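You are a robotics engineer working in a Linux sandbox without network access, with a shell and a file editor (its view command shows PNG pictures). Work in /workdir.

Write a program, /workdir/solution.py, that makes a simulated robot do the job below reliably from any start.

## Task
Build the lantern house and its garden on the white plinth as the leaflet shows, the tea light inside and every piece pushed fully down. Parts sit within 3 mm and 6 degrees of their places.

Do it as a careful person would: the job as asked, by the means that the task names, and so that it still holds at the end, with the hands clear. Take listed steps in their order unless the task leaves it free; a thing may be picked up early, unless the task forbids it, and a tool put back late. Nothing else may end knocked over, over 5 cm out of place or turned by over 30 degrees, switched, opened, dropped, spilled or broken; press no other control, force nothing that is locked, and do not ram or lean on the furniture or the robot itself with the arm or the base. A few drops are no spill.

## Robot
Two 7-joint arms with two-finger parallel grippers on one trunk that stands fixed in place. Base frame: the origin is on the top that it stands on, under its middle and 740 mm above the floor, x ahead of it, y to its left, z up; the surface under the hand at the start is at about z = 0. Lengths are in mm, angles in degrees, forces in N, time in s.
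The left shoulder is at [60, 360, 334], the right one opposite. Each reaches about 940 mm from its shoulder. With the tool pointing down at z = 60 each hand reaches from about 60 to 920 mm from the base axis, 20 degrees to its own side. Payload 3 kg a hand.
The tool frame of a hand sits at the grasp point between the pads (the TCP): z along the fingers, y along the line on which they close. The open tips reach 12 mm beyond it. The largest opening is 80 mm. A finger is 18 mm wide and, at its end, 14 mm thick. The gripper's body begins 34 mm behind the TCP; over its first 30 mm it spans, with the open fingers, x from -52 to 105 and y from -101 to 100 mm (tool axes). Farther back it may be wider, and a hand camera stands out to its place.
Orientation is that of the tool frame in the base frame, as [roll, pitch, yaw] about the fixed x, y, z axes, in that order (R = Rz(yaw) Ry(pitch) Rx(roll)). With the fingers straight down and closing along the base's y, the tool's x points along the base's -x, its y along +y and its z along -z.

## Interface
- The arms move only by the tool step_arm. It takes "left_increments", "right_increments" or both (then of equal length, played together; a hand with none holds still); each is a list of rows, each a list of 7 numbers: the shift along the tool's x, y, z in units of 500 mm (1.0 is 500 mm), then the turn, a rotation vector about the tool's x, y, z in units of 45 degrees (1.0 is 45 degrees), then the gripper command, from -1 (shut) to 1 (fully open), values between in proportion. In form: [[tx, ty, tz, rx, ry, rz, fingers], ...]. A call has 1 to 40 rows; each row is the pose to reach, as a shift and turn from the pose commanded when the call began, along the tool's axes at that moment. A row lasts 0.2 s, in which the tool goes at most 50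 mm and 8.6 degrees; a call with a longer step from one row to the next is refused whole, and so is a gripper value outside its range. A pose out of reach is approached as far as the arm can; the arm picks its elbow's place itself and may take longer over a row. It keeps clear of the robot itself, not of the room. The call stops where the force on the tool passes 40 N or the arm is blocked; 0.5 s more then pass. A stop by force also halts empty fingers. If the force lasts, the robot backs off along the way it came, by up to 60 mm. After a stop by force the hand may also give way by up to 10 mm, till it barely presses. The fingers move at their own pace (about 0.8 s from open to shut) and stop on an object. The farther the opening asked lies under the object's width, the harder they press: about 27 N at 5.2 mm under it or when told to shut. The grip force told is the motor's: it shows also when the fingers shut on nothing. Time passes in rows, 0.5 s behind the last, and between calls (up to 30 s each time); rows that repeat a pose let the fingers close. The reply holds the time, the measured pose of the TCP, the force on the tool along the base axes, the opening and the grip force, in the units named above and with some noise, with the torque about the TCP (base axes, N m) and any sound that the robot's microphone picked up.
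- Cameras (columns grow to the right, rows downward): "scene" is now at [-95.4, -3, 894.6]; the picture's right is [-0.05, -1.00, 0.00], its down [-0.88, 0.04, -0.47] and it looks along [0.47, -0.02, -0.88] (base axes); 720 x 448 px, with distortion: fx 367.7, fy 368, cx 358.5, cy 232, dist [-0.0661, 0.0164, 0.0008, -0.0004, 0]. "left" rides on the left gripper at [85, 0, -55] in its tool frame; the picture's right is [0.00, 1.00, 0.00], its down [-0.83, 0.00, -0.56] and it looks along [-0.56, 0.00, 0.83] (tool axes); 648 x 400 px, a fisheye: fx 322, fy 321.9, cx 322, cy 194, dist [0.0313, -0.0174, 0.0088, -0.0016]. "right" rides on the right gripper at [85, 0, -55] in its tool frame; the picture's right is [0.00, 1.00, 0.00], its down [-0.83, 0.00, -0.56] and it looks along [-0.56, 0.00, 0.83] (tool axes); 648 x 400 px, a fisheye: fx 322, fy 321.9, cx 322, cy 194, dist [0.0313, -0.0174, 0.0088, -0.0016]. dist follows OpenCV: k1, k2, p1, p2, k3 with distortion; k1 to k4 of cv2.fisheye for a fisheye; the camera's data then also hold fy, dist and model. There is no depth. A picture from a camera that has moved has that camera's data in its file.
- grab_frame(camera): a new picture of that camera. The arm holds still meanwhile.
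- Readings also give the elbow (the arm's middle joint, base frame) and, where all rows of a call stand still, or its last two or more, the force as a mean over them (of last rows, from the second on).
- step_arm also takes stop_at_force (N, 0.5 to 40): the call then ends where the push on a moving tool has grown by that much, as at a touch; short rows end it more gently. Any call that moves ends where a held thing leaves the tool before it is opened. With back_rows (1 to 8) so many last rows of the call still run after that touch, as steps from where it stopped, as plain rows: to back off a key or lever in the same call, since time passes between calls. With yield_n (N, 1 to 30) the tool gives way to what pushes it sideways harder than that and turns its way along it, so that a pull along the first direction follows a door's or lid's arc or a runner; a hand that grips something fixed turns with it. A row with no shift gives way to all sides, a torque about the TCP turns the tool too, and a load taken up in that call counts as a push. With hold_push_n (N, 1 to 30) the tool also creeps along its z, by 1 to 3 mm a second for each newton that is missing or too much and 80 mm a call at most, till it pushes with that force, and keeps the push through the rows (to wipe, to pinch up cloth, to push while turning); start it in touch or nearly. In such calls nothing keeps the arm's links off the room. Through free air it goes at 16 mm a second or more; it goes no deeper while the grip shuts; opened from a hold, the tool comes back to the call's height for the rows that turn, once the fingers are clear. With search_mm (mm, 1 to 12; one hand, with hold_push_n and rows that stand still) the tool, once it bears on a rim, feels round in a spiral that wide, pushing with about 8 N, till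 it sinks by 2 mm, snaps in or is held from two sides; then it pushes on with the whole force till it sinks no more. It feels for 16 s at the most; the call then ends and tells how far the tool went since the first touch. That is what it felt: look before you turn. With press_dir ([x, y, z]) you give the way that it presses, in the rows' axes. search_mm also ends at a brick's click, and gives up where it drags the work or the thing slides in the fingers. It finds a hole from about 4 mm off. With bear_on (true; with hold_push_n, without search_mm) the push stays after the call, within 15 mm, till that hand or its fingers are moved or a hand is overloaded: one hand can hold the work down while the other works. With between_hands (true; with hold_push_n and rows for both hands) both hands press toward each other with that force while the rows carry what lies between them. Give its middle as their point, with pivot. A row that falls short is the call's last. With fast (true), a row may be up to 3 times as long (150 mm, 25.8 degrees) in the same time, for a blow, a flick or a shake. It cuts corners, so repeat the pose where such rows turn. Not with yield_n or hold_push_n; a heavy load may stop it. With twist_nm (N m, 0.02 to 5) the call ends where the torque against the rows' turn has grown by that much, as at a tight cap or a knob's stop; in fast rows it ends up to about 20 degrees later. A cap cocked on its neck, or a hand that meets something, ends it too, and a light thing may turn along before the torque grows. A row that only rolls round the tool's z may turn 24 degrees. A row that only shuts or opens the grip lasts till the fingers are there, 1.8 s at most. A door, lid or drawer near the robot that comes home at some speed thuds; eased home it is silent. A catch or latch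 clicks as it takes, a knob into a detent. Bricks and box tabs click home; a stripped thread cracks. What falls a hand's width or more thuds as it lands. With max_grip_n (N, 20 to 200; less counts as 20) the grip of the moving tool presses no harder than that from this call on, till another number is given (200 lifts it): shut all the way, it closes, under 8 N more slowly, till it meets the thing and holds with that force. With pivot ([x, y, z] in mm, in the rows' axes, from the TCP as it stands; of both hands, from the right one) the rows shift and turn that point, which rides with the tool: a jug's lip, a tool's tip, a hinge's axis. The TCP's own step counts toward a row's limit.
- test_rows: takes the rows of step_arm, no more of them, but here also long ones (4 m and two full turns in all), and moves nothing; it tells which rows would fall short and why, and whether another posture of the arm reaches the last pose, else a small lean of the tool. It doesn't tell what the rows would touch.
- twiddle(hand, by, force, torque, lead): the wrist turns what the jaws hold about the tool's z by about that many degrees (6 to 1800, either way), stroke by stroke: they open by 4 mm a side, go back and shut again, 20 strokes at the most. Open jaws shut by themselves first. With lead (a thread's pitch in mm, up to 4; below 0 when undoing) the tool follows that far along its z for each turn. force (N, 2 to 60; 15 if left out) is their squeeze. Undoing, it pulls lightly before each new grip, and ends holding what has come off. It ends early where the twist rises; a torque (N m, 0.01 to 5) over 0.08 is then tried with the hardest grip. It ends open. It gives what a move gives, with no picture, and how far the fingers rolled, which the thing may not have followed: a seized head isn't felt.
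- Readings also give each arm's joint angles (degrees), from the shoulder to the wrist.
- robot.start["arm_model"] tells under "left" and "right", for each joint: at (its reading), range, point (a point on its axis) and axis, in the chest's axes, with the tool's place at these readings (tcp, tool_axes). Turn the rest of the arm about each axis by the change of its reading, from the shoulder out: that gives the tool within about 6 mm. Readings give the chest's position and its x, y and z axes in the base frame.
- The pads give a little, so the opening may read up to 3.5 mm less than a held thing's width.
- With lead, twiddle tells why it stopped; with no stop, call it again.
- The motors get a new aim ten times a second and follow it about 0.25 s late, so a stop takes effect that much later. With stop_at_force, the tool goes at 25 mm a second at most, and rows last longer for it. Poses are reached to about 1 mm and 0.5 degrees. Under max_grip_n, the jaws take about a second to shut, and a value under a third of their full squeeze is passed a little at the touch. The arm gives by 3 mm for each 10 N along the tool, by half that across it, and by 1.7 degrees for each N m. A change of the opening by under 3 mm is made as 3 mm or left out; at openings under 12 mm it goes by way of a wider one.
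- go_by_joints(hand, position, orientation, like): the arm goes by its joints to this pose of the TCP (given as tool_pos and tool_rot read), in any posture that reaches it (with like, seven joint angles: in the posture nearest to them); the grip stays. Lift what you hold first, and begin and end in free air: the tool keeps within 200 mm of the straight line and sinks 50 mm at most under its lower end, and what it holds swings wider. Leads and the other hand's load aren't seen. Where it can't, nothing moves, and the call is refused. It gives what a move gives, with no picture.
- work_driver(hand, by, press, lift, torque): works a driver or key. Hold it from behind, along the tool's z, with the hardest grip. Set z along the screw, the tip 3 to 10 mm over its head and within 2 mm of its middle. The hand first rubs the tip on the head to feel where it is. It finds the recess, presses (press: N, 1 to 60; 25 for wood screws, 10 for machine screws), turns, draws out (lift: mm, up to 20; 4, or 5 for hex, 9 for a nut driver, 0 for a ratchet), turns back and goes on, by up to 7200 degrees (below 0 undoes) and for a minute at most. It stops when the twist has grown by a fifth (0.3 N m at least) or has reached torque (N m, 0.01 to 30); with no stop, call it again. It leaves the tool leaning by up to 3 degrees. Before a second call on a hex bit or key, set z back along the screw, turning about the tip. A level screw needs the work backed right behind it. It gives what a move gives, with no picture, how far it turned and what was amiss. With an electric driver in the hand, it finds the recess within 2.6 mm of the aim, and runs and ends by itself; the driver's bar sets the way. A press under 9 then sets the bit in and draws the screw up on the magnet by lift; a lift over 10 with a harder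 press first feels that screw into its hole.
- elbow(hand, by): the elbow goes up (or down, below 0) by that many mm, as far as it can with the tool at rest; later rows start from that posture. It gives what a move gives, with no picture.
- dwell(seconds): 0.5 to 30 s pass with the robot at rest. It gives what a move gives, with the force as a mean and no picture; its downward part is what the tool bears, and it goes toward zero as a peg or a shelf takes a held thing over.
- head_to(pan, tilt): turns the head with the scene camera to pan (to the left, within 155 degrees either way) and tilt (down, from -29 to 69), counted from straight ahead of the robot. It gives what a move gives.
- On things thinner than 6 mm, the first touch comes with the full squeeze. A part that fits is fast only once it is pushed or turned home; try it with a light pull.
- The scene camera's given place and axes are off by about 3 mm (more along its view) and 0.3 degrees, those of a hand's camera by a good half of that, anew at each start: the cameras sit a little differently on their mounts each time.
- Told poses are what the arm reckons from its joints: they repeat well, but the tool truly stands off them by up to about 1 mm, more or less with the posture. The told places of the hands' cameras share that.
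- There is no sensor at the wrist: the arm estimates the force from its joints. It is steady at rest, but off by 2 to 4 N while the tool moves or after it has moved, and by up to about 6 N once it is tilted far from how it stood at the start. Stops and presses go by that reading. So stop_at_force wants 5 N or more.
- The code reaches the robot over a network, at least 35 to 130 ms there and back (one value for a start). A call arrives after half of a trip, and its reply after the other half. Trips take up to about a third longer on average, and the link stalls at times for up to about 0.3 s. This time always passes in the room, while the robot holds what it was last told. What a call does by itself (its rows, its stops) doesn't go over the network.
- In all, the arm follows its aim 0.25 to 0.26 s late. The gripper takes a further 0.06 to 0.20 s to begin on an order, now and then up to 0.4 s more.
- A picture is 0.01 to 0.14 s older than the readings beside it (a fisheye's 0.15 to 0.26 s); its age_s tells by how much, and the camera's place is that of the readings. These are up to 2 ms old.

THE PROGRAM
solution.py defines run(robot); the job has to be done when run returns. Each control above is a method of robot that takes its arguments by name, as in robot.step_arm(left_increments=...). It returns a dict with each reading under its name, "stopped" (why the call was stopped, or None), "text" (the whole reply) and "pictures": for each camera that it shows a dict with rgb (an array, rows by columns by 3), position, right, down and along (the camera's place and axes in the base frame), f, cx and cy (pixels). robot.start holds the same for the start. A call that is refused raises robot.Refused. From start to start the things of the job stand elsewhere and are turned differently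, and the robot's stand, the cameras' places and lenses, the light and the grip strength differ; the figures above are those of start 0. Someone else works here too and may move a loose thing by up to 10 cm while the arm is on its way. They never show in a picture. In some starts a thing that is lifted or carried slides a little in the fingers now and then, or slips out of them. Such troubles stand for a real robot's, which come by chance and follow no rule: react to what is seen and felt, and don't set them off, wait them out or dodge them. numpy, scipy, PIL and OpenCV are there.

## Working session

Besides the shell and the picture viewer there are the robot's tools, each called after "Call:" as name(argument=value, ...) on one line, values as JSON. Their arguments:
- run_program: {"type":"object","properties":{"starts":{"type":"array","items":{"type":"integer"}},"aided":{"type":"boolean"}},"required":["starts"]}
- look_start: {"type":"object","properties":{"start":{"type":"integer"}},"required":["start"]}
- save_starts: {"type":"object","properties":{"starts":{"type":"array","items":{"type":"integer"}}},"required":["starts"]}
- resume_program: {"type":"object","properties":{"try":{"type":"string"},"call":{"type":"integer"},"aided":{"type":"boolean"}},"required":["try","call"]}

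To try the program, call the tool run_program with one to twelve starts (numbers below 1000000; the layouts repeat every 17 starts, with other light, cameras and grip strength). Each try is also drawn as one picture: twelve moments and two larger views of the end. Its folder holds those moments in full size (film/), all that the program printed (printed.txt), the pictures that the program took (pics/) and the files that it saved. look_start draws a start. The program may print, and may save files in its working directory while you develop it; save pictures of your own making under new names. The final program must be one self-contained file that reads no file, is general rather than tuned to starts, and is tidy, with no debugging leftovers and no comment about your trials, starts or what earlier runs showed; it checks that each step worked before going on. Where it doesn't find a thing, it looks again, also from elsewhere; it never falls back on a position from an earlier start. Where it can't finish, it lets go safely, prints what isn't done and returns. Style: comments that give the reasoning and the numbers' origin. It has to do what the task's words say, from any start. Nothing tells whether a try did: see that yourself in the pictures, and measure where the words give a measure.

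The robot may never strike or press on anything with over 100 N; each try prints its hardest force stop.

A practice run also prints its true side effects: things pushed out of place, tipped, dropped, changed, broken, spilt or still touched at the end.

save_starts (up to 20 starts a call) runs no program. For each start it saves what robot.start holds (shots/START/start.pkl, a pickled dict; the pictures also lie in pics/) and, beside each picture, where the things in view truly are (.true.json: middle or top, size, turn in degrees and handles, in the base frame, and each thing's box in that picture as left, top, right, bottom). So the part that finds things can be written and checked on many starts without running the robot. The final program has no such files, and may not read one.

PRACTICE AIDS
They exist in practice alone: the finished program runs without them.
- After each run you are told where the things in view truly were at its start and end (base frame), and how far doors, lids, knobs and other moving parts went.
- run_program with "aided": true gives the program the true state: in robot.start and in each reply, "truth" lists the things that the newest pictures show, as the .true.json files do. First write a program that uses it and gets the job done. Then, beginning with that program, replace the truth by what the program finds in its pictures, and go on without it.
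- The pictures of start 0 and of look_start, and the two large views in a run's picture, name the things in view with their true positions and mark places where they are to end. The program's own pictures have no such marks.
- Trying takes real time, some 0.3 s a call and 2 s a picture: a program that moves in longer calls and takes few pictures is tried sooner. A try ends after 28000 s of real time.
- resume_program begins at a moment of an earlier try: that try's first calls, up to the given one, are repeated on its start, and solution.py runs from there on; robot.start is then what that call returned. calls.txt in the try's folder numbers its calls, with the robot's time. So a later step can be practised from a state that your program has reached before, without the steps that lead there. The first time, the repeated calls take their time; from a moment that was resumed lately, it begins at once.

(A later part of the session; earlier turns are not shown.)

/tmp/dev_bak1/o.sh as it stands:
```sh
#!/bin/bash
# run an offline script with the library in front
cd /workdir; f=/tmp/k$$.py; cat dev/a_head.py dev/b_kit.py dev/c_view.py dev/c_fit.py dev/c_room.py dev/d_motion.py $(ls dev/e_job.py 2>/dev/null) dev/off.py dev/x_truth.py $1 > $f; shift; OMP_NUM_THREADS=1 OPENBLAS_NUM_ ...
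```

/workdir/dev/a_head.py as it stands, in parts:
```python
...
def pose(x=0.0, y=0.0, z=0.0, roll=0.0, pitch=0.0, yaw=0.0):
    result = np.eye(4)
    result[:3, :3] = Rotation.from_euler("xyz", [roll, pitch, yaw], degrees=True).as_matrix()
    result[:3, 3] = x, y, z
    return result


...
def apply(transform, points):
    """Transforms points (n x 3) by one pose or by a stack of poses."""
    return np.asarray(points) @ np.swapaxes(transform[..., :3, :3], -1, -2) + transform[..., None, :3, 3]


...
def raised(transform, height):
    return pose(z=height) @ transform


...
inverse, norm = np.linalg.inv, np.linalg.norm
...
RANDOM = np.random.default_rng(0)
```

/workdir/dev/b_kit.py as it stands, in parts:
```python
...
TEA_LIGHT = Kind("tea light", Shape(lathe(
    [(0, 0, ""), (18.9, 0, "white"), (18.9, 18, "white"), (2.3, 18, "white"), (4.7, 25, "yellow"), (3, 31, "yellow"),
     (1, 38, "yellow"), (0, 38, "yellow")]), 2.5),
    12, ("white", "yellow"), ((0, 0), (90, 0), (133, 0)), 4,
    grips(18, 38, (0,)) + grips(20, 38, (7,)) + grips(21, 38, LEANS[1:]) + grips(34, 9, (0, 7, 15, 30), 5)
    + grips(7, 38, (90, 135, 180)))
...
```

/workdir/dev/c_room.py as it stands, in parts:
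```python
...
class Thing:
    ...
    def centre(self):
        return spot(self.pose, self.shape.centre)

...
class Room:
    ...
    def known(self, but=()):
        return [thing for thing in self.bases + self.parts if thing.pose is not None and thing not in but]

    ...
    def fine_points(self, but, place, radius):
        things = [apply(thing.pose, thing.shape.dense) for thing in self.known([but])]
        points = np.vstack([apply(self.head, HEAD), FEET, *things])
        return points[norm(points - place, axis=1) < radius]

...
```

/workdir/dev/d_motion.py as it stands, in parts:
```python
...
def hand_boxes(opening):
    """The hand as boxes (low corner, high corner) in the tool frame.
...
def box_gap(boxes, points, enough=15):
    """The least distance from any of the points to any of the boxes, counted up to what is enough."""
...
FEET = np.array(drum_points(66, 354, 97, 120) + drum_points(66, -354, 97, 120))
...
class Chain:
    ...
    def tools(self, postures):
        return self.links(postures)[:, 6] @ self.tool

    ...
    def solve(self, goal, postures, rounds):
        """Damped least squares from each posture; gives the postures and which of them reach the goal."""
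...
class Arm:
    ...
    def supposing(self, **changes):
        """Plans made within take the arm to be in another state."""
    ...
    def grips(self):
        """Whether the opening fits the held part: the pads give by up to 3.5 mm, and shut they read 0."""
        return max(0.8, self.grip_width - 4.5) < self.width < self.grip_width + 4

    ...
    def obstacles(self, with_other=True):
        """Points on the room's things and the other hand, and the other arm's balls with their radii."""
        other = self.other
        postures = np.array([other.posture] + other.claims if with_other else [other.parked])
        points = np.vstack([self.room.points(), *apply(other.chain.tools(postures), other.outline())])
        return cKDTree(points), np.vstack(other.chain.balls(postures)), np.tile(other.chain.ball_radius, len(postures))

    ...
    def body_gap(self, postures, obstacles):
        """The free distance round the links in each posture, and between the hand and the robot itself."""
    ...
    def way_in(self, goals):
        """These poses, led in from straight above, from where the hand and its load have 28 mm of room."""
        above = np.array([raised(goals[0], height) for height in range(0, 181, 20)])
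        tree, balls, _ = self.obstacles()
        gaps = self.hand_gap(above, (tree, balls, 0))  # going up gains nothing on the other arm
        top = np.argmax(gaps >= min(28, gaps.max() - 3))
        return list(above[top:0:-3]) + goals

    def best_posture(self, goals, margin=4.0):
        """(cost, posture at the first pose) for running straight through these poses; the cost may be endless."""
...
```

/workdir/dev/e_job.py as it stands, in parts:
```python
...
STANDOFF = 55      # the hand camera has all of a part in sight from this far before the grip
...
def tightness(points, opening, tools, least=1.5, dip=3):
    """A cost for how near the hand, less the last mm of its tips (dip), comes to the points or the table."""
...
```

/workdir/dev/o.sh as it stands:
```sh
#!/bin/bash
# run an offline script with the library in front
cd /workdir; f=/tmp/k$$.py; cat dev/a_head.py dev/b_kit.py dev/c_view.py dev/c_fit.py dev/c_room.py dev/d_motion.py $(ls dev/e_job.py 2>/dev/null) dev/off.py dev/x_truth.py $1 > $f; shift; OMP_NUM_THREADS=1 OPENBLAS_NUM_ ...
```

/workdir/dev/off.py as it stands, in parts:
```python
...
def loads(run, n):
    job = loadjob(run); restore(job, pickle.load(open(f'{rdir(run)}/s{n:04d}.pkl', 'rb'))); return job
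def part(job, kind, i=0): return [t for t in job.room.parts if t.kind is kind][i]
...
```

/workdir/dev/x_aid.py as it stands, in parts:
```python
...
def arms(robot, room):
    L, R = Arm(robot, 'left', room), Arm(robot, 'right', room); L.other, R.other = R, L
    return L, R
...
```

View /tmp/a.png

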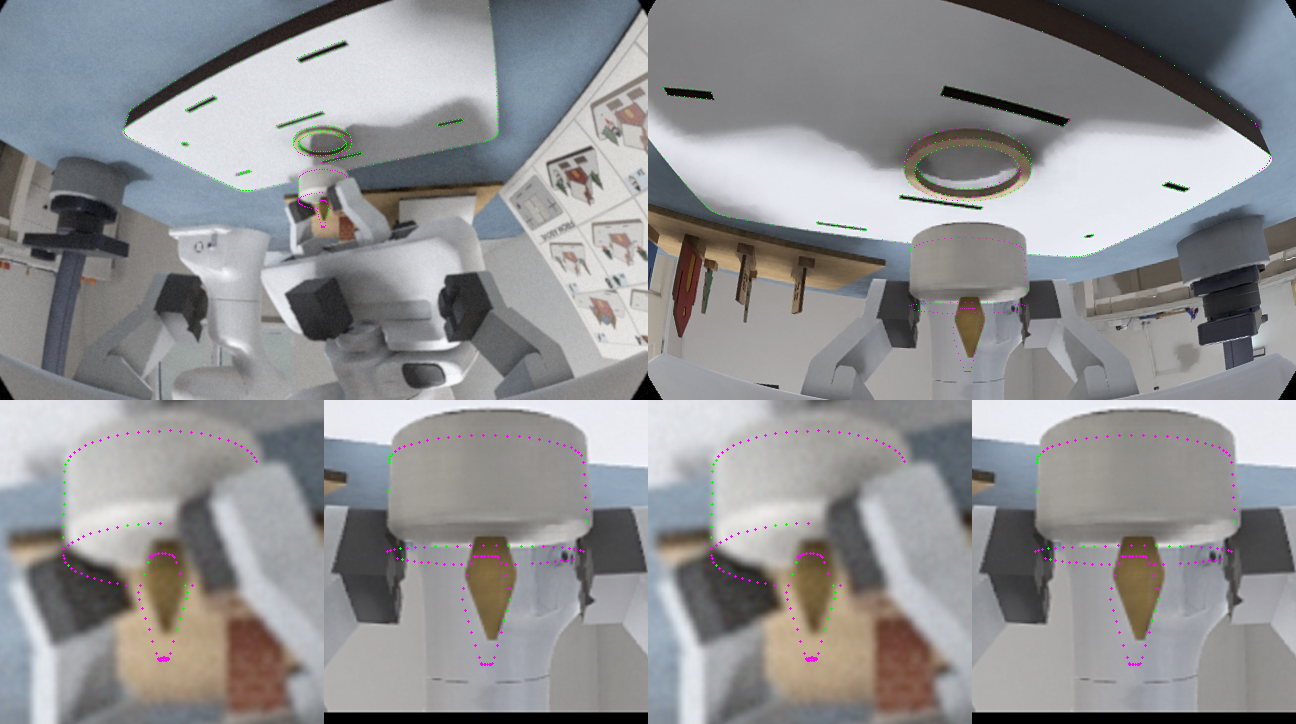

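```bash
cd /workdir; sed -n '/^class Grip/,$p' dev/b_kit.py | head -210; cat dev/t_why.py
```

```text
class Grip:
    tool: np.ndarray  # the tool's pose in the part's frame
    width: float      # of the part between the pads
    cost: float       # how much less it is liked than the best grip


def grips(height, width, tilts, cost=0.0, x=0.0, yaw=0.0):
    """Grips at one point, with the tool tilted about its closing line (0: from above, 90: from +x)."""
    return [Grip(pose(yaw=yaw) @ pose(x, 0, height, pitch=tilt) @ DOWN, width, cost) for tilt in tilts]


def rim_grips(width, places, cost=0.0):
    """Grips across the rim of a plate that lies flat, or nearly: (x, z, the closing line's angle to x)."""
    # The tips, 12 mm past the TCP and 18 mm wide, end just short of the plate's underside.
    return [Grip(pose(side * x, -1.5, z, pitch=90 - side * angle) @ pose(roll=90) @ pose(pitch=tilt)
                 @ pose(z=abs(tilt) / 8 - 12), width, cost + abs(tilt) / 10)
            for x, z, angle in places for side in (1, -1) for tilt in (0, 25, -25)]


def face_grips(shape):
    """Grips on a plate's faces from all round its right half, for one that leans on something."""
    found, points = [], shape.dense - shape.centre
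    for angle in range(0, 181, 30):
        across, _, along = apply(pose(pitch=-angle), points).T
        x, _, z = shape.centre + pose(pitch=angle)[:3, 2] * (along[np.abs(across) < 3].max() - 6)
        found += grips(z, 4, (angle - 30, angle, angle + 30), 1.5, x)
    # The gripper's body, 44 mm wide, begins 34 mm behind the TCP.
    behind = [apply(inverse(grip.tool), shape.dense) for grip in found]
    return [grip for grip, local in zip(found, behind) if local[:, 2].min() > -31]


@dataclass
class Kind:
    name: str
    shape: Shape
    turns: int = 1            # it looks the same after 1 / turns of a turn about z
    telltales: tuple = ()     # the materials by which it is sought
    rests: tuple = ((0, 0),)  # (roll, pitch) of the ways it can lie
    entry: float = 0.0        # how far it sinks from the first possible touch to its seat
    grips: tuple = ()

    def __post_init__(self):
        """Adds each grip with the hand turned round, unless that is just a grip on the part's twin side."""
        variants, self.grips = self.grips, []
        for grip in [replace(grip, tool=grip.tool @ pose(yaw=yaw)) for grip in variants for yaw in (0, 180)]:
            if not any(np.abs(twin.tool - old.tool).max() < 0.01 for twin in self.twin_grips(grip) for old in self.grips):
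                self.grips.append(grip)

    def twins(self):
        return [pose(yaw=360 * i / self.turns) for i in range(self.turns)]

    def twin_grips(self, grip):
        return [replace(grip, tool=twin @ grip.tool) for twin in self.twins()]

    def apart(self, first, second):
        """Distance between the middles and angle between two poses, not counting turns that change nothing."""
        distance = norm(spot(first, self.shape.centre) - spot(second, self.shape.centre))
        if self.turns > 2:
            return distance, lean(inverse(first) @ second)
        return distance, min(apart(first @ twin, second)[1] for twin in self.twins())


LEANS = (0, 15, 30)


def flat_part(name, faces, telltale, entry, own_grips):
    shape = Shape(faces)
    return Kind(name, shape, 2, (telltale,), ((0, 0), (90, 0)), entry, own_grips + face_grips(shape))


def gable(name, colour, marks):
    outline = [(50, 12), (50, 65.5), (43.6, 70.3), (42.15, 65.5), (42.15, 40.3), (37.85, 40.3), (37.85, 66),
               (35.8, 82.4), (0, 108.4)]
    return flat_part(name, plate(outline, colour, 40, marks), colour, 12,
                     grips(88, 4, LEANS) + rim_grips(40, [(0, 1, 0)]) + rim_grips(58, [(49, 41, 90)], 2))


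def fir_outline(foot):
    return [(x, z + foot) for x, z in ((14, 0), (14, 8), (28.2, 8), (15.8, 28), (22.2, 28), (11.6, 48), (16.1, 48))]


def board(name, places, block=()):
    """A parts board. A holder is 12 mm high and reaches 6 mm beyond the foot that stands in it."""
    faces = prism(oblong(0, 0, 300, 260), 0, 8, "wood")
    for outline in [oblong(x, y, 16.4, foot + 12.4) for _, x, y, foot in places] + list(block):
        faces += prism(outline, 8, 20, "brown")
    return Kind(name, Shape(faces, 6), telltales=("wood",))


STAR = [(r * np.sin(a), 82 + r * np.cos(a)) for r, a in zip([7, 3] * 5, np.radians(np.arange(0, -360, -36)))]
DOOR = gable("door gable", "red", [[(-12, 16), (12, 16)] + circle(0, 45, 12, 9, 0, 180), STAR])
WINDOW = gable("window gable", "blue", [oblong(x, z, 12, 12) for x in (-7, 7) for z in (41, 55)])
WALL = flat_part("side wall", plate(
    [(32.3, 0), (33.8, 5), (33.8, 28), (38.2, 28), (38.2, 5), (39.7, 0), (46, 0), (46, 56)], "wood",
    marks=[oblong(x, z, 9, 9) for x in (-20.5, -9.5, 9.5, 20.5) for z in (25.8, 36.8)]),
    "yellow", 68, grips(52, 4, LEANS) + grips(52, 4, LEANS, 0, 28) + rim_grips(56, [(24, 28, 90), (32, 28, 90), (40, 28, 90)]))
DARK_FIR = flat_part("dark fir half", plate(
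    fir_outline(12) + [(7.1, 78), (3.6, 78), (2.15, 74.5), (2.15, 46)], "dark green", 20),
    "dark green", 12, grips(56, 4, LEANS) + grips(68, 4, LEANS, 1) + rim_grips(28, [(0, 8.5, 0)])
    + rim_grips(56, [(0, 21, 0)], 1))
# With its pads on the faces the hand would lie across the house, so this one goes in held by its top branches.
PALE_FIR = flat_part("pale fir half", plate(
    [(2.15, 34.3), (2.15, 4), (3.7, 0)] + fir_outline(0) + [(0, 80)], "pale green"),
    "pale green", 66, grips(52, 32, LEANS, yaw=90) + rim_grips(28, [(0, -3.5, 0)]) + rim_grips(56, [(0, 9, 0)], 1))
# From each picket a slit leads the outline round the hole beside it.
FENCE = flat_part("picket fence", plate(
    [(29, 12)] + [(x + dx, z) for x in (25, 12.5) for dx, z in (
        (4, 37), (0, 42), (-4, 37), (-4, 33), (-4, 27), (-4, 19), (-8.5, 19), (-8.5, 27), (-4, 27), (-4, 33), (-8.5, 33))]
    + [(4, 37), (0, 42)], "brown", 30, rim="brown"),
    "brown", 12, grips(42, 4, (10, 13), 0, 19) + grips(42, 4, (6,), 0, 23)  # these keep the hand between roof and fir
    + grips(32, 58, LEANS, 2, yaw=90) + rim_grips(58, [(0, 14, 0), (0, 22, 0)]) + rim_grips(30, [(0, 1, 0)], 1))
# The roof's ridge runs along x; its two 4 mm slopes fall at 36.4 degrees.
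ROOF = Kind("roof", Shape(
    prism(mirrored([(0, 43), (58, 0), (60.4, 3.2), (0, 48)]), -54.2, 54.2, "white", place=pose(roll=90, yaw=90))
    + plate([(54, 46.6), (54, 65.2), (12, 65.2), (12, 58.5)], "red")),
    2, ("red", "white"), ((0, 0), (133, 0), (0, 90)), 30,
    grips(62, 4, (0,)) + grips(64, 4, LEANS[1:]) + grips(58, 4, (70,), 1, 44)
    + [Grip(frame([0, 52, 7], np.array([0, -0.805, 0.593]), [1, 0, 0]), 4, 0)]
    + [Grip(frame([46 * end, 34, 20.3], np.array([-end, 0, 0]), [0, 0.805, -0.593]), 4, 0) for end in (1, -1)])
# The chimney's slot runs along x, like the ridge that it straddles.
CHIMNEY = Kind("chimney", Shape(
    prism(mirrored([(2.2, 17), (2.2, 6.3), (9, 0), (11, 0), (11, 40)]), -11, 11, "brick", place=pose(roll=90, yaw=90))
    + prism(oblong(0, 0, 24.6, 24.6), 40, 43.6, "white"), 2),
    2, ("brick",), ((0, 0), (88, 0), (0, 88), (180, 0)), 24,
    grips(40, 25, LEANS) + grips(40, 25, LEANS, 0.5, yaw=90)
    + [grip for yaw in (0, 90) for grip in grips(42, 25, (45,), 1, 5, yaw)]
    + [grip for yaw in (0, 90) for grip in grips(39, 25, (70, 90), 1, 6, yaw)]
    + [grip for x in (5, 10) for yaw in (0, 90) for grip in grips(12, 22, (70, 90, 115, 180), x / 5, x, yaw)]
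    + [Grip(pose(yaw=yaw) @ pose(7, 0, 22, 90, 0, -90), 44, 3) for yaw in (0, 90)])
SNOWMAN = Kind("snowman", Shape(lathe(
    [(0, 0, ""), (3, 0, "wood"), (3, 10, "wood"), (8, 10, "white"), (13, 17, "white"), (13, 29, "white"),
     (9.5, 35.5, "white"), (10.3, 35.6, "scarlet"), (10.3, 39, "scarlet"), (8.5, 39.1, "scarlet"), (10, 43, "white"),
     (10, 50, "white"), (8, 54, "white"), (10.5, 54, "black"), (10.5, 56.5, "black"), (6.3, 56.5, "black"),
     (6.3, 68, "black"), (0, 68, "black")]), 2.5),
    12, ("scarlet", "white", "black"), ((0, 0), (94, 0)), 10,
    grips(70, 12.6, (0,)) + grips(72, 12.6, LEANS[1:]) + grips(69, 12.6, (45,), 2, 6)
    + [grip for x in (4, 8) for grip in grips(22, 26, (90, 115, 65), x / 4, x)]
    + grips(46, 20, (70, 90, 110), 2, 5) + [Grip(pose(5, 0, 34, 90, 0, -90), 68, 3)])
TEA_LIGHT = Kind("tea light", Shape(lathe(
    [(0, 0, ""), (18.9, 0, "white"), (18.9, 18, "white"), (2.3, 18, "white"), (4.7, 25, "yellow"), (3, 31, "yellow"),
     (1, 38, "yellow"), (0, 38, "yellow")]), 2.5),
    12, ("white", "yellow"), ((0, 0), (90, 0), (133, 0)), 4,
    grips(18, 38, (0,)) + grips(20, 38, (7,)) + grips(21, 38, LEANS[1:]) + grips(34, 9, (0, 7, 15, 30), 5)
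    + grips(7, 38, (90, 135, 180)))
PLINTH = Kind("plinth", Shape(
    prism([point for x, y, first in ((126, -71, -90), (126, 71, 0), (-126, 71, 90), (-126, -71, 180))
           for point in circle(x, y, 14, 5, first, first + 90)], 0, 18, "white", "burnt")
    + [prism(hole, 18, 18.05, "burnt")[0] for hole in [circle(105, -35, 3.2, 10)] + [
        oblong(x, y, length, 4.4) for x, y, length in (
            (0, -14, 40.5), (0, 58, 40.5), (102, 40, 20.5), (-102, 40, 20.5), (48, -68, 30.5), (-48, -68, 30.5))]]
    + lathe([(23.6, 18, ""), (23.6, 22, "wood"), (19.6, 22, "wood"), (19.6, 18, "wood")], pose(y=22)), 5),
    telltales=("white",))
# The leaflet, an A3 sheet, leans back from its foot line, which runs along y.
SHEET = pose(z=8, pitch=-60)
LEAFLET = Kind("leaflet", Shape(prism(oblong(148.5, 0, 297, 420), -3, 0, "print", place=SHEET), 12),
               telltales=("print",))

# What stands in each board's holders at first: (kind, x, y, length of its foot).
LEFT_HOLDERS = [(WALL, -70, -55, 92), (WALL, -5, -55, 92), (DOOR, 60, -55, 40), (WINDOW, 125, -55, 40),
                (DARK_FIR, -5, 75, 20), (DARK_FIR, 60, 75, 20)]
RIGHT_HOLDERS = [(FENCE, -70, -75, 30), (FENCE, -10, -75, 30), (PALE_FIR, 60, -75, 28), (PALE_FIR, 120, -75, 28)]
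BOARDS = [(board("house parts board", LEFT_HOLDERS), LEFT_HOLDERS),
          (board("garden parts board", RIGHT_HOLDERS, [oblong(-75, 90, 24, 24)]), RIGHT_HOLDERS)]

# The leaflet's steps 2 to 10: each part with its seat in the plinth's frame.
STEPS = [(TEA_LIGHT, pose(0, 22, 18)),
         (DOOR, pose(0, -14, 6)), (WINDOW, pose(0, 58, 6)),
         (WALL, pose(40, 22, 18, yaw=90)), (WALL, pose(-40, 22, 18, yaw=90)),
         (ROOF, pose(0, 22, 71, yaw=90)),
         (CHIMNEY, pose(0, 22, 112, yaw=90)),
         (DARK_FIR, pose(102, 40, 6)), (DARK_FIR, pose(-102, 40, 6)),
         (PALE_FIR, pose(102, 40, 18, yaw=90)), (PALE_FIR, pose(-102, 40, 18, yaw=90)),
         (FENCE, pose(48, -68, 6)), (FENCE, pose(-48, -68, 6)),
         (SNOWMAN, pose(105, -35, 8))]
def upto(job,i):
    room=job.room
    for kind,seat in STEPS[:i]:
        t=next(p for p in room.parts if p.kind is kind and p.base is not room.plinth); t.base,t.place=room.plinth,seat
    room.carry_riders(room.plinth); kind,seat=STEPS[i]
    return next(p for p in room.parts if p.kind is kind and p.base is not room.plinth),seat
def why(job,t,seat):
    room=job.room; S=room.plinth.pose@seat; pts=room.fine_points(t,S[:3,3],260); print(t.name,S[:2,3],round(heading(S)))
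    for g in t.kind.grips:
        hold=inverse(g.tool); sl=lean(hold@DOWN)
        for tw in t.kind.twins():
            tool=S@tw@g.tool; tight=tightness(pts,g.width+LET_GO,[raised(tool,h) for h in (0,20,45)])
            if tight==np.inf or sl>80: continue
            o=[]
            for arm in job.arms:
                with arm.supposing(load=t,hold=hold,width=g.width):
                    goals=arm.way_in([raised(tool,t.kind.entry+HOVER),tool]); c=arm.best_posture(goals)[0]
                    ch=arm.chain; Q,ok=ch.solve(tool,RANDOM.uniform(ch.low,ch.high,(300,7)),50)
                    o.append(f'{arm.name[0]} c{c:.0f} n{ok.sum()} gap{arm.body_gap(Q[ok],arm.obstacles()).max() if ok.any() else -99:.0f} up{goals[0][2,3]-tool[2,3]:.0f} h{arm.hand_gap(goals[0][None],arm.obstacles())[0]:.0f}')
            print('  w',g.width,'x',round(g.tool[0,3]),'sl',round(sl),'lean to',round(np.degrees(np.arctan2(-tool[1,2],-tool[0,2]))),'cam',round(heading(tool)),f't{tight:.1f}',' | '.join(o))
```

```bash
cd /workdir; grep -v "  pass\|^OFF" runs/036_start69/log.txt | sed -n '/^==/,$p' | head -24 | cut -c1-180; ls runs/036_start69/s*.pkl
```

```text
== #56 tea light t=103.7 cpu=28
  aim left True 5.4s
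  aim left True 4.5s
  locate* tea light [62, 65] True [s0.94 c0.67 g0.52 e0.91] [216.4 242.7  24.6] yaw 0 lean 19 TRUE d [-0.6 -0.3  0.6] tilt 19 [5.4 5.3 5.2] 1.9s
  locate tea light [62, 65] True [s0.94 c0.67 g0.50 e0.90] [216.4 242.7  24.7] yaw 0 lean 19 TRUE d [-0.6 -0.3  0.7] tilt 19 [5.3] 0.1s
  plan 7.7 ('right', 38, 58, 15, 2) 5.3s
  locate tea light [62, 65, 72] False [s0.94 c0.46 g0.03 e0.49] [215.6 243.2  24.7] yaw 0 lean 19 TRUE d [ 29.6 -92.8   5.7] tilt 0 [2.1 2. ] 0.5s
Trying again, as the tea light has moved.
== #73 tea light t=151.6 cpu=47
  ALARM tea light [77] TRUE d [ 30.4 -93.3   5.7] tilt 0
  aim left True 5.2s
  aim left True 4.7s
  locate* tea light [80, 83] True [s0.94 c0.82 g0.66 e0.87] [185.3 335.9  19.2] yaw -6 lean 1 TRUE d [-0.7 -0.1  0.2] tilt 0 [6.  3.1 2.4] 1.7s
  aim left True 4.5s
  locate* tea light [86, 89] True [s0.92 c0.82 g0.69 e0.87] [184.4 336.3  18.9] yaw -4 lean 1 TRUE d [-1.6  0.3 -0.1] tilt 0 [6.  6.  3.3] 1.6s
  locate tea light [86, 89] True [s0.92 c0.82 g0.68 e0.88] [184.2 336.4  18.7] yaw -6 lean 1 TRUE d [-1.8  0.4 -0.3] tilt 0 [6.] 0.1s
  aim left True 4.6s
  locate* tea light [92, 95] True [s0.93 c0.83 g0.69 e0.86] [184.6 336.2  18.9] yaw -1 lean 1 TRUE d [-1.4  0.2 -0.1] tilt 0 [6.  6.  3.5] 1.8s
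  locate tea light [92, 95] True [s0.91 c0.82 g0.68 e0.88] [184.4 336.3  18.7] yaw -3 lean 1 TRUE d [-1.6  0.3 -0.3] tilt 0 [6.] 0.1s
  plan inf None 3.9s
  #95 shove inf None 41.2s
Trying again, as there was no room to grip the tea light.
== #95 tea light t=206.9 cpu=126
  locate* tea light [101, 104] True [s0.91 c0.85 g0.72 e0.88] [184.  336.4  18.5] yaw -3 lean 1 TRUE d [-2.   0.4 -0.5] tilt 0 [6.1 6.1 3.3] 1.5s
runs/036_start69/s0056.pkl
runs/036_start69/s0073.pkl
runs/036_start69/s0095.pkl
runs/036_start69/s0104.pkl
runs/036_start69/s0113.pkl
runs/036_start69/s0122.pkl
runs/036_start69/s0131.pkl
runs/036_start69/s0140.pkl
runs/036_start69/s0149.pkl
runs/036_start69/s0158.pkl
runs/036_start69/s0167.pkl
runs/036_start69/s0176.pkl
runs/036_start69/start.pkl
```

```bash
cd /workdir; cat > /tmp/t.py <<'E'
job=loads('036_start69',104); room=job.room; t=part(job,TEA_LIGHT)
print([b.centre for b in room.bases], job.arms[0].chain.point[0], job.arms[0].chain.low, job.arms[0].chain.high)
for a in job.arms: a.posture=a.parked; a.tool=a.chain.tools(a.parked)[0]
pts=room.fine_points(t,t.centre,260)
for h,w,tilt in [(21,38,30),(21,38,45),(20,38,60),(34,9,30),(32,9,45),(31,9,60)]:
  for cam in (0,180):
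    o=[]
    for yaw in range(-120,121,20):
        tool=pose(*t.centre[:2],0,yaw=yaw)@grips(h,w,(tilt,))[0].tool@pose(yaw=cam)
        passed=[tool@pose(z=-b) for b in (0,15,30,STANDOFF)]+[raised(tool,20),raised(tool,45)]
        ti=tightness(pts,w+8,passed,dip=0)
        if ti==np.inf: o.append(f'{yaw}:-'); continue
        r=''
        for arm in job.arms:
            with arm.supposing(width=w+8):
                goals=arm.way_in([tool@pose(z=-STANDOFF),tool]); c=arm.best_posture(goals)[0]
                ch=arm.chain; Q,ok=ch.solve(tool,RANDOM.uniform(ch.low,ch.high,(200,7)),50)
                r+=f' {arm.name[0]}{c:.0f}/g{arm.body_gap(Q[ok],arm.obstacles()).max() if ok.any() else -99:.0f}'
        o.append(f'{yaw}:t{ti:.1f}{r}')
    print(h,w,tilt,cam,' | '.join(o))
E
time dev/o.sh /tmp/t.py
```

```text
[array([293.08, -21.34,  11.15]), array([379.52, 301.14,  10.  ]), array([ 380.64, -310.13,    9.99]), array([610.76,  -4.26, 135.85])] [ 59.76 359.92 333.9 ] [-164.  -99. -164.    6. -164.  -33. -209.] [164.  99. 164. 174. 164. 179. 119.]
21 38 30 0 -120:- | -100:- | -80:- | -60:- | -40:- | -20:- | 0:- | 20:- | 40:- | 60:- | 80:- | 100:- | 120:-
21 38 30 180 -120:- | -100:- | -80:- | -60:- | -40:- | -20:- | 0:- | 20:- | 40:- | 60:- | 80:- | 100:- | 120:-
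21 38 45 0 -120:- | -100:- | -80:- | -60:- | -40:- | -20:- | 0:- | 20:- | 40:- | 60:- | 80:- | 100:- | 120:-
21 38 45 180 -120:- | -100:- | -80:- | -60:- | -40:- | -20:- | 0:- | 20:- | 40:- | 60:- | 80:- | 100:- | 120:-
20 38 60 0 -120:- | -100:- | -80:- | -60:- | -40:- | -20:- | 0:- | 20:- | 40:- | 60:- | 80:- | 100:- | 120:-
20 38 60 180 -120:- | -100:- | -80:- | -60:- | -40:- | -20:- | 0:- | 20:- | 40:- | 60:- | 80:- | 100:- | 120:-
34 9 30 0 -120:- | -100:- | -80:- | -60:- | -40:- | -20:- | 0:- | 20:- | 40:- | 60:- | 80:- | 100:- | 120:-
34 9 30 180 -120:- | -100:- | -80:- | -60:- | -40:- | -20:- | 0:- | 20:- | 40:- | 60:- | 80:- | 100:- | 120:-
32 9 45 0 -120:- | -100:- | -80:- | -60:- | -40:- | -20:- | 0:- | 20:- | 40:- | 60:- | 80:- | 100:- | 120:-
32 9 45 180 -120:- | -100:- | -80:- | -60:- | -40:- | -20:- | 0:- | 20:- | 40:- | 60:- | 80:- | 100:- | 120:-
31 9 60 0 -120:- | -100:- | -80:- | -60:- | -40:- | -20:- | 0:- | 20:- | 40:- | 60:- | 80:- | 100:- | 120:-
31 9 60 180 -120:- | -100:- | -80:- | -60:- | -40:- | -20:- | 0:- | 20:- | 40:- | 60:- | 80:- | 100:- | 120:-
real	0m1.524s
user	0m1.358s
sys	0m0.097s
```

```bash
cd /workdir; cat > /tmp/t.py <<'E'
job=loads('036_start69',104); room=job.room; t=part(job,TEA_LIGHT)
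for a in job.arms: a.posture=a.parked; a.tool=a.chain.tools(a.parked)[0]
print([(p.name,p.centre) for p in room.parts[:6]])
pts=np.vstack([apply(x.pose,x.shape.dense) for x in room.known([t])])
def gap(points,opening,tools): return box_gap(hand_boxes(opening), np.vstack(apply(inverse(tools), points)))
for h,w,tilt in [(21,38,15),(21,38,30),(21,38,45),(34,9,30),(32,9,45),(31,9,60)]:
  for cam in (0,180):
    o=[]
    for yaw in range(-120,121,20):
        tool=pose(*t.centre[:2],0,yaw=yaw)@grips(h,w,(tilt,))[0].tool@pose(yaw=cam)
        passed=[tool@pose(z=-b) for b in (0,15,30,STANDOFF)]+[raised(tool,20),raised(tool,45)]
        r=f'{yaw}:F{gap(FEET,w+8,passed):.0f} P{gap(pts,w+8,passed):.0f}'
        for arm in job.arms:
            with arm.supposing(width=w+8):
                ch=arm.chain; Q,ok=ch.solve(tool,RANDOM.uniform(ch.low,ch.high,(100,7)),40)
                r+=f' {arm.name[0]}{arm.body_gap(Q[ok],arm.obstacles()).max() if ok.any() else -99:.0f}'
        o.append(r)
    print(h,w,tilt,cam,' | '.join(o))
E
time dev/o.sh /tmp/t.py
```

```text
[('side wall', array([309.68, 245.93,  36.  ])), ('side wall', array([374.68, 246.13,  36.  ])), ('door gable', array([439.68, 246.32,  62.7 ])), ('window gable', array([504.68, 246.52,  62.7 ])), ('dark fir half', array([374.29, 376.13,  47.49])), ('dark fir half', array([439.29, 376.32,  47.5 ]))]
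21 38 15 0 -120:F0 P8 l-77 r-77 | -100:F0 P7 l-69 r-69 | -80:F0 P7 l-58 r-58 | -60:F0 P9 l-30 r-30 | -40:F0 P15 l-45 r-45 | -20:F0 P15 l-60 r-60 | 0:F0 P15 l-60 r-60 | 20:F0 P15 l-42 r-42 | 40:F0 P15 l-32 r-32 | 60:F0 P9 l-60 r-60 | 80:F0 P8 l-70 r-70 | 100:F0 P7 l-76 r-76 | 120:F0 P8 l-99 r-51
21 38 15 180 -120:F0 P8 l-77 r-77 | -100:F0 P7 l-69 r-69 | -80:F0 P7 l-58 r-58 | -60:F0 P9 l-30 r-30 | -40:F0 P12 l-14 r-14 | -20:F0 P4 l-11 r-11 | 0:F0 P15 l-11 r-11 | 20:F0 P15 l-14 r-14 | 40:F0 P15 l-32 r-32 | 60:F0 P9 l-60 r-60 | 80:F0 P8 l-70 r-70 | 100:F0 P7 l-76 r-76 | 120:F0 P8 l-99 r-51
21 38 30 0 -120:F0 P9 l-85 r-85 | -100:F0 P8 l-68 r-69 | -80:F0 P7 l-50 r-50 | -60:F0 P11 l-20 r-20 | -40:F0 P15 l-34 r-34 | -20:F0 P15 l-39 r-39 | 0:F0 P15 l-40 r-40 | 20:F0 P15 l-33 r-33 | 40:F0 P15 l-22 r-22 | 60:F0 P11 l-52 r-99 | 80:F0 P8 l-70 r-99 | 100:F0 P8 l-85 r-99 | 120:F0 P9 l-72 r-95
21 38 30 180 -120:F0 P9 l-85 r-85 | -100:F0 P8 l-68 r-69 | -80:F0 P3 l-50 r-50 | -60:F0 P0 l-20 r-20 | -40:F0 P0 l-10 r-10 | -20:F0 P0 l2 r2 | 0:F0 P0 l1 r1 | 20:F0 P0 l-11 r-11 | 40:F0 P0 l-22 r-22 | 60:F0 P0 l-52 r-99 | 80:F0 P6 l-70 r-99 | 100:F0 P8 l-85 r-99 | 120:F0 P9 l-72 r-113
21 38 45 0 -120:F0 P10 l-91 r-91 | -100:F0 P8 l-68 r-68 | -80:F0 P8 l-42 r-42 | -60:F0 P5 l-20 r-20 | -40:F0 P5 l-11 r-11 | -20:F0 P5 l-9 r-9 | 0:F0 P5 l-10 r-10 | 20:F0 P5 l-12 r-99 | 40:F0 P5 l-21 r-99 | 60:F0 P5 l-44 r-99 | 80:F0 P8 l-70 r-99 | 100:F0 P7 l-91 r-99 | 120:F0 P9 l-78 r-99
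21 38 45 180 -120:F0 P10 l-91 r-91 | -100:F0 P8 l-68 r-68 | -80:F0 P0 l-42 r-42 | -60:F0 P0 l-20 r-20 | -40:F0 P0 l-11 r-11 | -20:F5 P0 l1 r1 | 0:F6 P0 l0 r0 | 20:F0 P0 l-12 r-99 | 40:F0 P0 l-21 r-99 | 60:F0 P0 l-44 r-99 | 80:F0 P6 l-70 r-99 | 100:F0 P7 l-91 r-99 | 120:F0 P9 l-78 r-99
34 9 30 0 -120:F0 P15 l-75 r-75 | -100:F0 P15 l-60 r-60 | -80:F0 P15 l-41 r-41 | -60:F0 P15 l-14 r-14 | -40:F0 P15 l-30 r-30 | -20:F0 P15 l-34 r-34 | 0:F0 P15 l-34 r-34 | 20:F0 P15 l-28 r-28 | 40:F0 P15 l-16 r-16 | 60:F0 P15 l-42 r-99 | 80:F0 P15 l-61 r-99 | 100:F0 P15 l-75 r-99 | 120:F0 P15 l-65 r-102
34 9 30 180 -120:F0 P15 l-75 r-75 | -100:F0 P15 l-60 r-60 | -80:F0 P4 l-41 r-41 | -60:F0 P1 l-14 r-14 | -40:F0 P0 l-6 r-6 | -20:F0 P0 l2 r2 | 0:F0 P2 l1 r1 | 20:F0 P1 l-6 r-6 | 40:F0 P1 l-16 r-16 | 60:F0 P1 l-42 r-99 | 80:F0 P10 l-61 r-99 | 100:F0 P15 l-75 r-99 | 120:F0 P15 l-65 r-112
32 9 45 0 -120:F0 P15 l-85 r-85 | -100:F0 P15 l-61 r-61 | -80:F0 P12 l-36 r-36 | -60:F0 P15 l-10 r-10 | -40:F0 P15 l-6 r-6 | -20:F0 P15 l-4 r-4 | 0:F0 P15 l-5 r-5 | 20:F0 P15 l-7 r-99 | 40:F0 P12 l-10 r-99 | 60:F0 P15 l-38 r-99 | 80:F0 P15 l-63 r-99 | 100:F0 P15 l-85 r-99 | 120:F0 P15 l-75 r-99
32 9 45 180 -120:F0 P15 l-85 r-85 | -100:F0 P15 l-61 r-61 | -80:F0 P1 l-36 r-36 | -60:F0 P0 l-10 r-10 | -40:F0 P0 l-6 r-6 | -20:F5 P0 l1 r1 | 0:F6 P0 l0 r0 | 20:F0 P0 l-7 r-99 | 40:F0 P0 l-10 r-99 | 60:F0 P0 l-38 r-99 | 80:F0 P6 l-63 r-99 | 100:F0 P15 l-85 r-99 | 120:F0 P15 l-75 r-99
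31 9 60 0 -120:F0 P15 l-91 r-91 | -100:F0 P15 l-63 r-99 | -80:F0 P6 l-31 r-31 | -60:F0 P0 l-10 r-10 | -40:F0 P0 l-13 r-13 | -20:F5 P0 l-20 r-19 | 0:F6 P0 l-5 r-5 | 20:F0 P0 l-9 r-99 | 40:F0 P0 l-10 r-99 | 60:F0 P0 l-33 r-99 | 80:F0 P12 l-65 r-99 | 100:F0 P15 l-92 r-99 | 120:F0 P15 l-82 r-99
31 9 60 180 -120:F0 P15 l-91 r-91 | -100:F0 P15 l-63 r-99 | -80:F0 P0 l-31 r-31 | -60:F0 P0 l-10 r-10 | -40:F0 P0 l-13 r-13 | -20:F5 P0 l-19 r-20 | 0:F6 P0 l-5 r-5 | 20:F0 P0 l-9 r-99 | 40:F0 P0 l-10 r-99 | 60:F0 P0 l-33 r-99 | 80:F0 P6 l-65 r-99 | 100:F0 P15 l-92 r-99 | 120:F0 P15 l-82 r-99
real	0m12.203s
user	0m12.134s
sys	0m0.068s
```

```bash
cd /workdir; ls runs/*/log.txt | wc -l; for f in runs/*/log.txt; do n=$(grep -c "^==" $f); if [ $n -gt 8 ]; then echo "$(basename $(dirname $f)) $(grep -h 'has moved\|left the tool\|ALARM\|DROP' $f | sed 's/Trying again, as the //; s/.*left the tool.*/SLIP/; s/ \[.*//' | uniq | tr '\n' ';' | cut -c1-150)"; fi; done
```

```text
90
017_start0 tea light has moved.;SLIP;
017_start8 SLIP;
019_start1 
019_start12 
019_start2 
019_start3 
019_start5 SLIP;
019_start6 SLIP;
019_start7 
019_start9 
021_start0 chimney has moved.;  ALARM chimney;
021_start1 tea light has moved.;  ALARM tea light;SLIP;  ALARM chimney;
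024_start19   ALARM picket fence;
024_start21 
024_start23 
024_start26 SLIP;  ALARM dark fir half;
024_start27 
024_start29 tea light has moved.;  ALARM tea light;  ALARM door gable;  ALARM snowman;
024_start30   ALARM dark fir half;  ALARM pale fir half;
024_start31   ALARM dark fir half;  ALARM leaflet;  ALARM dark fir half;
024_start32 
024_start33   ALARM dark fir half;
031_start35   ALARM chimney;
031_start38 
031_start39 
031_start40 plinth has moved.;
031_start41 
031_start43   ALARM dark fir half;
031_start44 SLIP;  ALARM snowman;SLIP;
031_start45 chimney has moved.;  ALARM chimney;
031_start47 roof has moved.;  ALARM roof;  ALARM plinth;
031_start48 
031_start49 
031_start50 
032_start51 SLIP;
032_start53 
032_start54 
032_start55 
032_start59 
032_start60 chimney has moved.;  ALARM chimney;
032_start61 SLIP;
032_start63 
032_start64 
032_start65 
032_start66 
032_start67 
036_start68   #114 DROP door gable at;  #278 DROP side wall at;  ALARM side wall;  #602 DROP dark fir half at;  #735 DROP pale fir half at;  #842 DROP picket fenc
036_start69 tea light has moved.;  ALARM tea light;
036_start70   #260 DROP window gable at;  ALARM window gable;
036_start73 SLIP;  ALARM plinth;
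036_start74   #286 DROP window gable at;  #723 DROP picket fence at;plinth has moved.;
036_start75   #115 DROP door gable at;  #290 DROP side wall at;  ALARM side wall;
036_start78   #78 DROP tea light at;  ALARM tea light;  #247 DROP side wall at;  #464 DROP dark fir half at;  ALARM house parts board;
036_start79   #420 DROP pale fir half at;
036_start80   #171 DROP window gable at;  #438 DROP dark fir half at;  #608 DROP pale fir half at;  ALARM pale fir half;
036_start84   #80 DROP tea light at;  #166 DROP door gable at;  ALARM dark fir half;  #439 DROP chimney at;  #575 DROP dark fir half at;  ALARM dark fir half;  #7
```

```bash
cd /workdir; cat dev/c_fit.py
```

```text
# ---------------------------------------------------------------------------
# Fitting shapes to pictures: coarsely by colour, finely by edges
# ---------------------------------------------------------------------------

class Patches:
    """A fair sample of the surface of some shapes, for scoring many poses at once."""

    def __init__(self, placed_shapes, count):
        columns = [(apply(place, shape.point), shape.normal[shape.face] @ place[:3, :3].T, shape.area,
                    shape.material[shape.face]) for shape, place in placed_shapes]
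        point, normal, area, material = map(np.concatenate, zip(*columns))
        # A rare material tells more per area than a common one, so it is drawn more often and weighs more.
        rarity = area.sum() / np.bincount(material, area)[material]
        odds = np.cumsum(area * rarity ** 0.5)
        chosen = np.searchsorted(odds, (np.arange(count) + RANDOM.random(count)) / count * odds[-1])
        self.point, self.normal, self.material = point[chosen], normal[chosen], material[chosen]
        self.weight = rarity[chosen] ** -0.2 / (rarity[chosen] ** -0.2).sum()

    def seen(self, poses, backdrop):
        """Each patch's visible weight, its colour match, and that of what would be seen without it."""
        view, camera = backdrop.view, backdrop.view.camera
        local = inverse(view.pose) @ poses
        points = apply(local, self.point)
        ranges = norm(points, axis=-1)
        facing = -(points * (self.normal @ np.swapaxes(local[..., :3, :3], -1, -2))).sum(-1) / ranges
        index = camera.index(camera.project(points))
        weight = self.weight * np.maximum(facing, 0) * (ranges < backdrop.depth[index] + 3)
        return weight, view.match[(*index, self.material)], backdrop.match(index)

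    def gain(self, poses, backdrops):
        """How much better each pose explains the pictures than the backdrops alone do."""
        total = 0
        for backdrop in backdrops:
            weight, own, rival = self.seen(poses, backdrop)
            total = total + (weight * (own - np.clip(rival, 0.35, 0.9))).sum(-1)
        return total


def climb(patches, backdrops, guess, pivot, spread, settle=lambda poses: poses):
    """The best pose by colour near a guess (cross-entropy search); spread is in the pivot's axes."""
    middle, width = np.zeros(6), np.array(spread, float)
    for _ in range(7):
        steps = middle + RANDOM.normal(size=(130, 6)) * width
        steps[0] = middle
        poses = settle(pivot @ twist(steps) @ inverse(pivot) @ guess)
        best = np.argsort(-patches.gain(poses, backdrops))[:12]
        middle, width = steps[best[:6]].mean(0), 0.3 * width + 0.7 * steps[best].std(0)
    return poses[best[0]]


def edge_response(profile, inner, outer):
    """Along profiles of light and tint, how much each step looks like one from the inner to the outer material."""
    level = np.sqrt(np.abs(profile[..., 0]).mean(1, keepdims=True))
    change = profile[:, 4:] - profile[:, :-4]
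    light, tint = change[..., 0] / (2 * level * (level + 25) + 1), change[..., 1:] * (level / (level + 25))[..., None]
    known = (outer >= 2)[:, None]
    due_level, due_tint = (LEVEL[outer] - LEVEL[inner])[:, None], (TINT[outer] - TINT[inner])[:, None]
    # Shade can make either side the darker one, unless the materials' levels lie far apart.
    by_level = known & (np.abs(due_level) > 1.2)
    by_tint = known & ~by_level & (norm(due_tint, axis=-1) > 0.12)
    light = np.where(by_level & (light * due_level < 0), 0, light)
    toward = (tint * unit(due_tint)).sum(-1)
    agreement = np.where(by_tint, np.clip(0.5 + 4 * toward / (norm(due_tint, axis=-1) + 0.01), 0.15, 1), 1)
    # The cameras blur colour more than light, so its say is capped.
    tint = np.where(known, np.maximum(toward, 0) * by_tint, 0.7 * norm(tint, axis=-1))
    return np.hypot(light, 0.15 * np.tanh(tint / 0.1)) * agreement


class Edges:
    """A thing's visible edges in one view, each paired with the likeliest edge of the picture across it."""

    def __init__(self, thing, drawing, reach):
        self.thing, self.view = thing, drawing.view
        inner, outer = self.choose(drawing)
        if len(inner):
            self.pair(inner, outer, reach)
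        else:
            self.offset = self.clarity = np.zeros(0)

    def choose(self, drawing):
        shape, camera = self.thing.shape, self.view.camera
        local = inverse(self.view.pose) @ self.thing.pose
        facing = ((inverse(local)[:3, 3] - shape.anchor) * shape.normal).sum(1) > 0
        own, other = shape.edge_face, shape.edge_neighbour
        crease = (other > own) & facing[other] & ((shape.normal[own] * shape.normal[other]).sum(1) < 0.4)
        live = facing[own] & (crease | (other < 0) | ~facing[other] | (shape.material[own] != shape.material[other]))
        points = apply(local, shape.edge_point[live])
        pixels, ranges = camera.project(points), norm(points, axis=1)
        along = camera.project(points + shape.edge_way[live] @ local[:3, :3].T) - pixels
        outward = unit(along)[:, ::-1] * [-1, 1]
        inside, outside = camera.index(pixels - 1.2 * outward), camera.index(pixels + 1.6 * outward)
        inner, outer = drawing.material[inside], drawing.material[outside]
        slack = 2 + 3 * ranges / camera.focal[0]
        keep = ((inner == shape.material[own[live]])
                & ((inner != outer) | crease[live] | (drawing.depth[outside] > ranges + slack))
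                & (np.minimum(drawing.depth[inside] + 4, drawing.depth[outside]) > ranges - slack))
        self.point, self.pixel, self.outward = shape.edge_point[live][keep], pixels[keep], outward[keep]
        self.weight = np.minimum(1, shape.edge_length[live] * norm(along, axis=1) / 4)[keep]
        return inner[keep], outer[keep]

    def pair(self, inner, outer, reach):
        steps = np.arange(-reach - 1.5, reach + 1.6, 0.5)
        line = self.pixel[:, None] + steps[:, None] * self.outward[:, None]
        sideways = self.outward[:, None, ::-1] * [-1, 1]
        profile = sum(cv2.remap(self.view.contrast, np.float32(line + side * sideways), None, cv2.INTER_CUBIC,
                                borderMode=cv2.BORDER_REPLICATE) for side in (-1, 0, 1)) / 3
        response = edge_response(profile, inner, outer)
        before, peak, after = response[:, :-2], response[:, 1:-1], response[:, 2:]
        steps = steps[3:-3]
        merit = np.sqrt(peak) * np.exp(-0.5 * (steps / reach) ** 2) * ((peak >= before) & (peak > after))
        best = np.arange(len(merit)), merit.argmax(1)
        before, peak, after = before[best], peak[best], after[best]
        self.offset = steps[best[1]] + 0.25 * np.clip((after - before) / (2 * peak - before - after + 1e-9), -1, 1)
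        # Grain alone makes steps of up to 4 % of the grey level.
        self.clarity = np.clip((peak - 0.04) / 0.1, 0, 1) * (merit[best] > 0)
        self.weight *= np.where(inner != outer, 1, 0.4)

    def misses(self):
        """How many pixels each edge is off now, where it is, and how that changes per mm of its shift."""
        points = apply(self.thing.pose, self.point)
        pixels = self.view.project(points + np.vstack([np.zeros(3), 0.1 * np.eye(3)])[:, None])
        across = ((pixels - self.pixel) * self.outward).sum(-1)
        return self.offset - across[0], points, (across[1:] - across[0]).T / 0.1


def adjust(backdrops, loose, cameras):
    """Moves things till their edges lie on those in the pictures (robust least squares).

    loose gives each thing a pivot and its doubt (mm and degrees) in the pivot's
    axes; cameras gives such doubts to views, or to cameras for all their views.
    """
    doubts = {**{thing: doubt for thing, (_, doubt) in loose.items()}, **cameras}
    block = {key: slice(6 * i, 6 * i + 6) for i, key in enumerate(doubts)}
    stiffness = np.concatenate(list(doubts.values())) ** -2.0
    first = {thing: thing.pose for thing in loose}
    state = np.concatenate([np.zeros(6 * len(loose))] + [between(np.eye(4), key.correction) for key in cameras])

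    def levers(pivot, points, slopes):
        return np.c_[slopes @ pivot[:3, :3], np.radians(np.cross(points - pivot[:3, 3], slopes)) @ pivot[:3, :3]]

    for reach in (5, 3, 2, 1.5):
        drawings = [backdrop.with_things(loose) for backdrop in backdrops]
        pairs = [Edges(thing, drawing, reach) for drawing in drawings for thing in loose]
        for scale in (reach / 2, reach / 3, reach / 4 + 0.1):
            square, pull = np.diag(stiffness), -stiffness * state
            for edges in pairs:
                misses, points, slopes = edges.misses()
                rows, own = np.zeros((len(misses), len(state))), block[edges.thing]
                rows[:, own] = levers(loose[edges.thing][0] @ pose(*state[own][:3]), points, slopes)
                for key in {edges.view, edges.view.camera} & set(block):
                    rows[:, block[key]] = -levers(edges.view.pose, points, slopes)
                # An edge point counts as good to half a pixel, and less the farther it is off.
                weight = 4 * edges.weight * edges.clarity / (1 + (misses / scale) ** 2) ** 1.5
                # Neighbours err alike, so all of them together are no better than some 80 points.
                weight /= 1 + weight.sum() / 320
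                # Blur swells or shrinks a whole outline by about 0.4 pixels; that says nothing of its distance.
                weighted = (rows - weight @ rows / (weight.sum() + 0.4 ** -2)).T * weight
                square, pull = square + weighted @ rows, pull + weighted @ misses
            state += np.linalg.solve(square, pull)
            for key, own in block.items():
                if key in loose:
                    key.pose = loose[key][0] @ twist(state[own]) @ inverse(loose[key][0]) @ first[key]
                else:
                    key.correction = twist(state[own])


@dataclass
class Verdict:
    """How well a thing's pose agrees with some pictures."""
    seen: float    # the share of it that is in sight, in the best picture
    colour: float  # the share of that which has the right colour
    gain: float    # by how much that beats the backdrop's share
    edges: float   # the share of its edges that the pictures show within a pixel

    @property
    def merit(self):
        return self.colour + self.gain + 4 * self.edges

    @property
    def good(self):
        """Gloss or shade can spoil most of a face's colour, so very clear edges make up for that."""
        return self.seen > 0.25 and self.edges > 0.55 and self.colour > (0.2 if self.edges > 0.8 else 0.4)


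def judge(thing, backdrops):
    patches = Patches([(thing.shape, np.eye(4))], 800)
    shares, colour, edge = [], np.zeros(3), np.zeros(2)
    for backdrop in backdrops:
        drawing = backdrop.with_things([thing])
        weight, own, _ = patches.seen(thing.pose, drawing)
        rival = patches.seen(thing.pose, backdrop)[2]
        toward = unit(spot(inverse(thing.pose), backdrop.view.eye) - patches.point)
        shares.append(weight.sum() / (patches.weight @ np.maximum((toward * patches.normal).sum(1), 0)))
        colour += [weight.sum(), weight @ own, weight @ rival]
        edges = Edges(thing, drawing, 2)
        edge += [edges.weight.sum(), edges.weight @ (edges.clarity * np.exp(-(edges.offset / 1.1) ** 4))]
    return Verdict(max(shares), colour[1] / (colour[0] + 1e-6), (colour[1] - colour[2]) / (colour[0] + 1e-6),
                   edge[1] / (edge[0] + 1))


def fit(backdrops, loose):
    """Adjusts the things and judges each. All views but the last may be off by their camera's doubt."""
    views = [backdrop.view for backdrop in backdrops]
    adjust(backdrops, loose, {view: view.camera.doubt for view in views[:-1]})
    verdicts = {thing: judge(thing, [backdrop.with_things(set(loose) - {thing}) for backdrop in backdrops])
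                for thing in loose}
    for view in views:
        view.correction = np.eye(4)
    return verdicts
```

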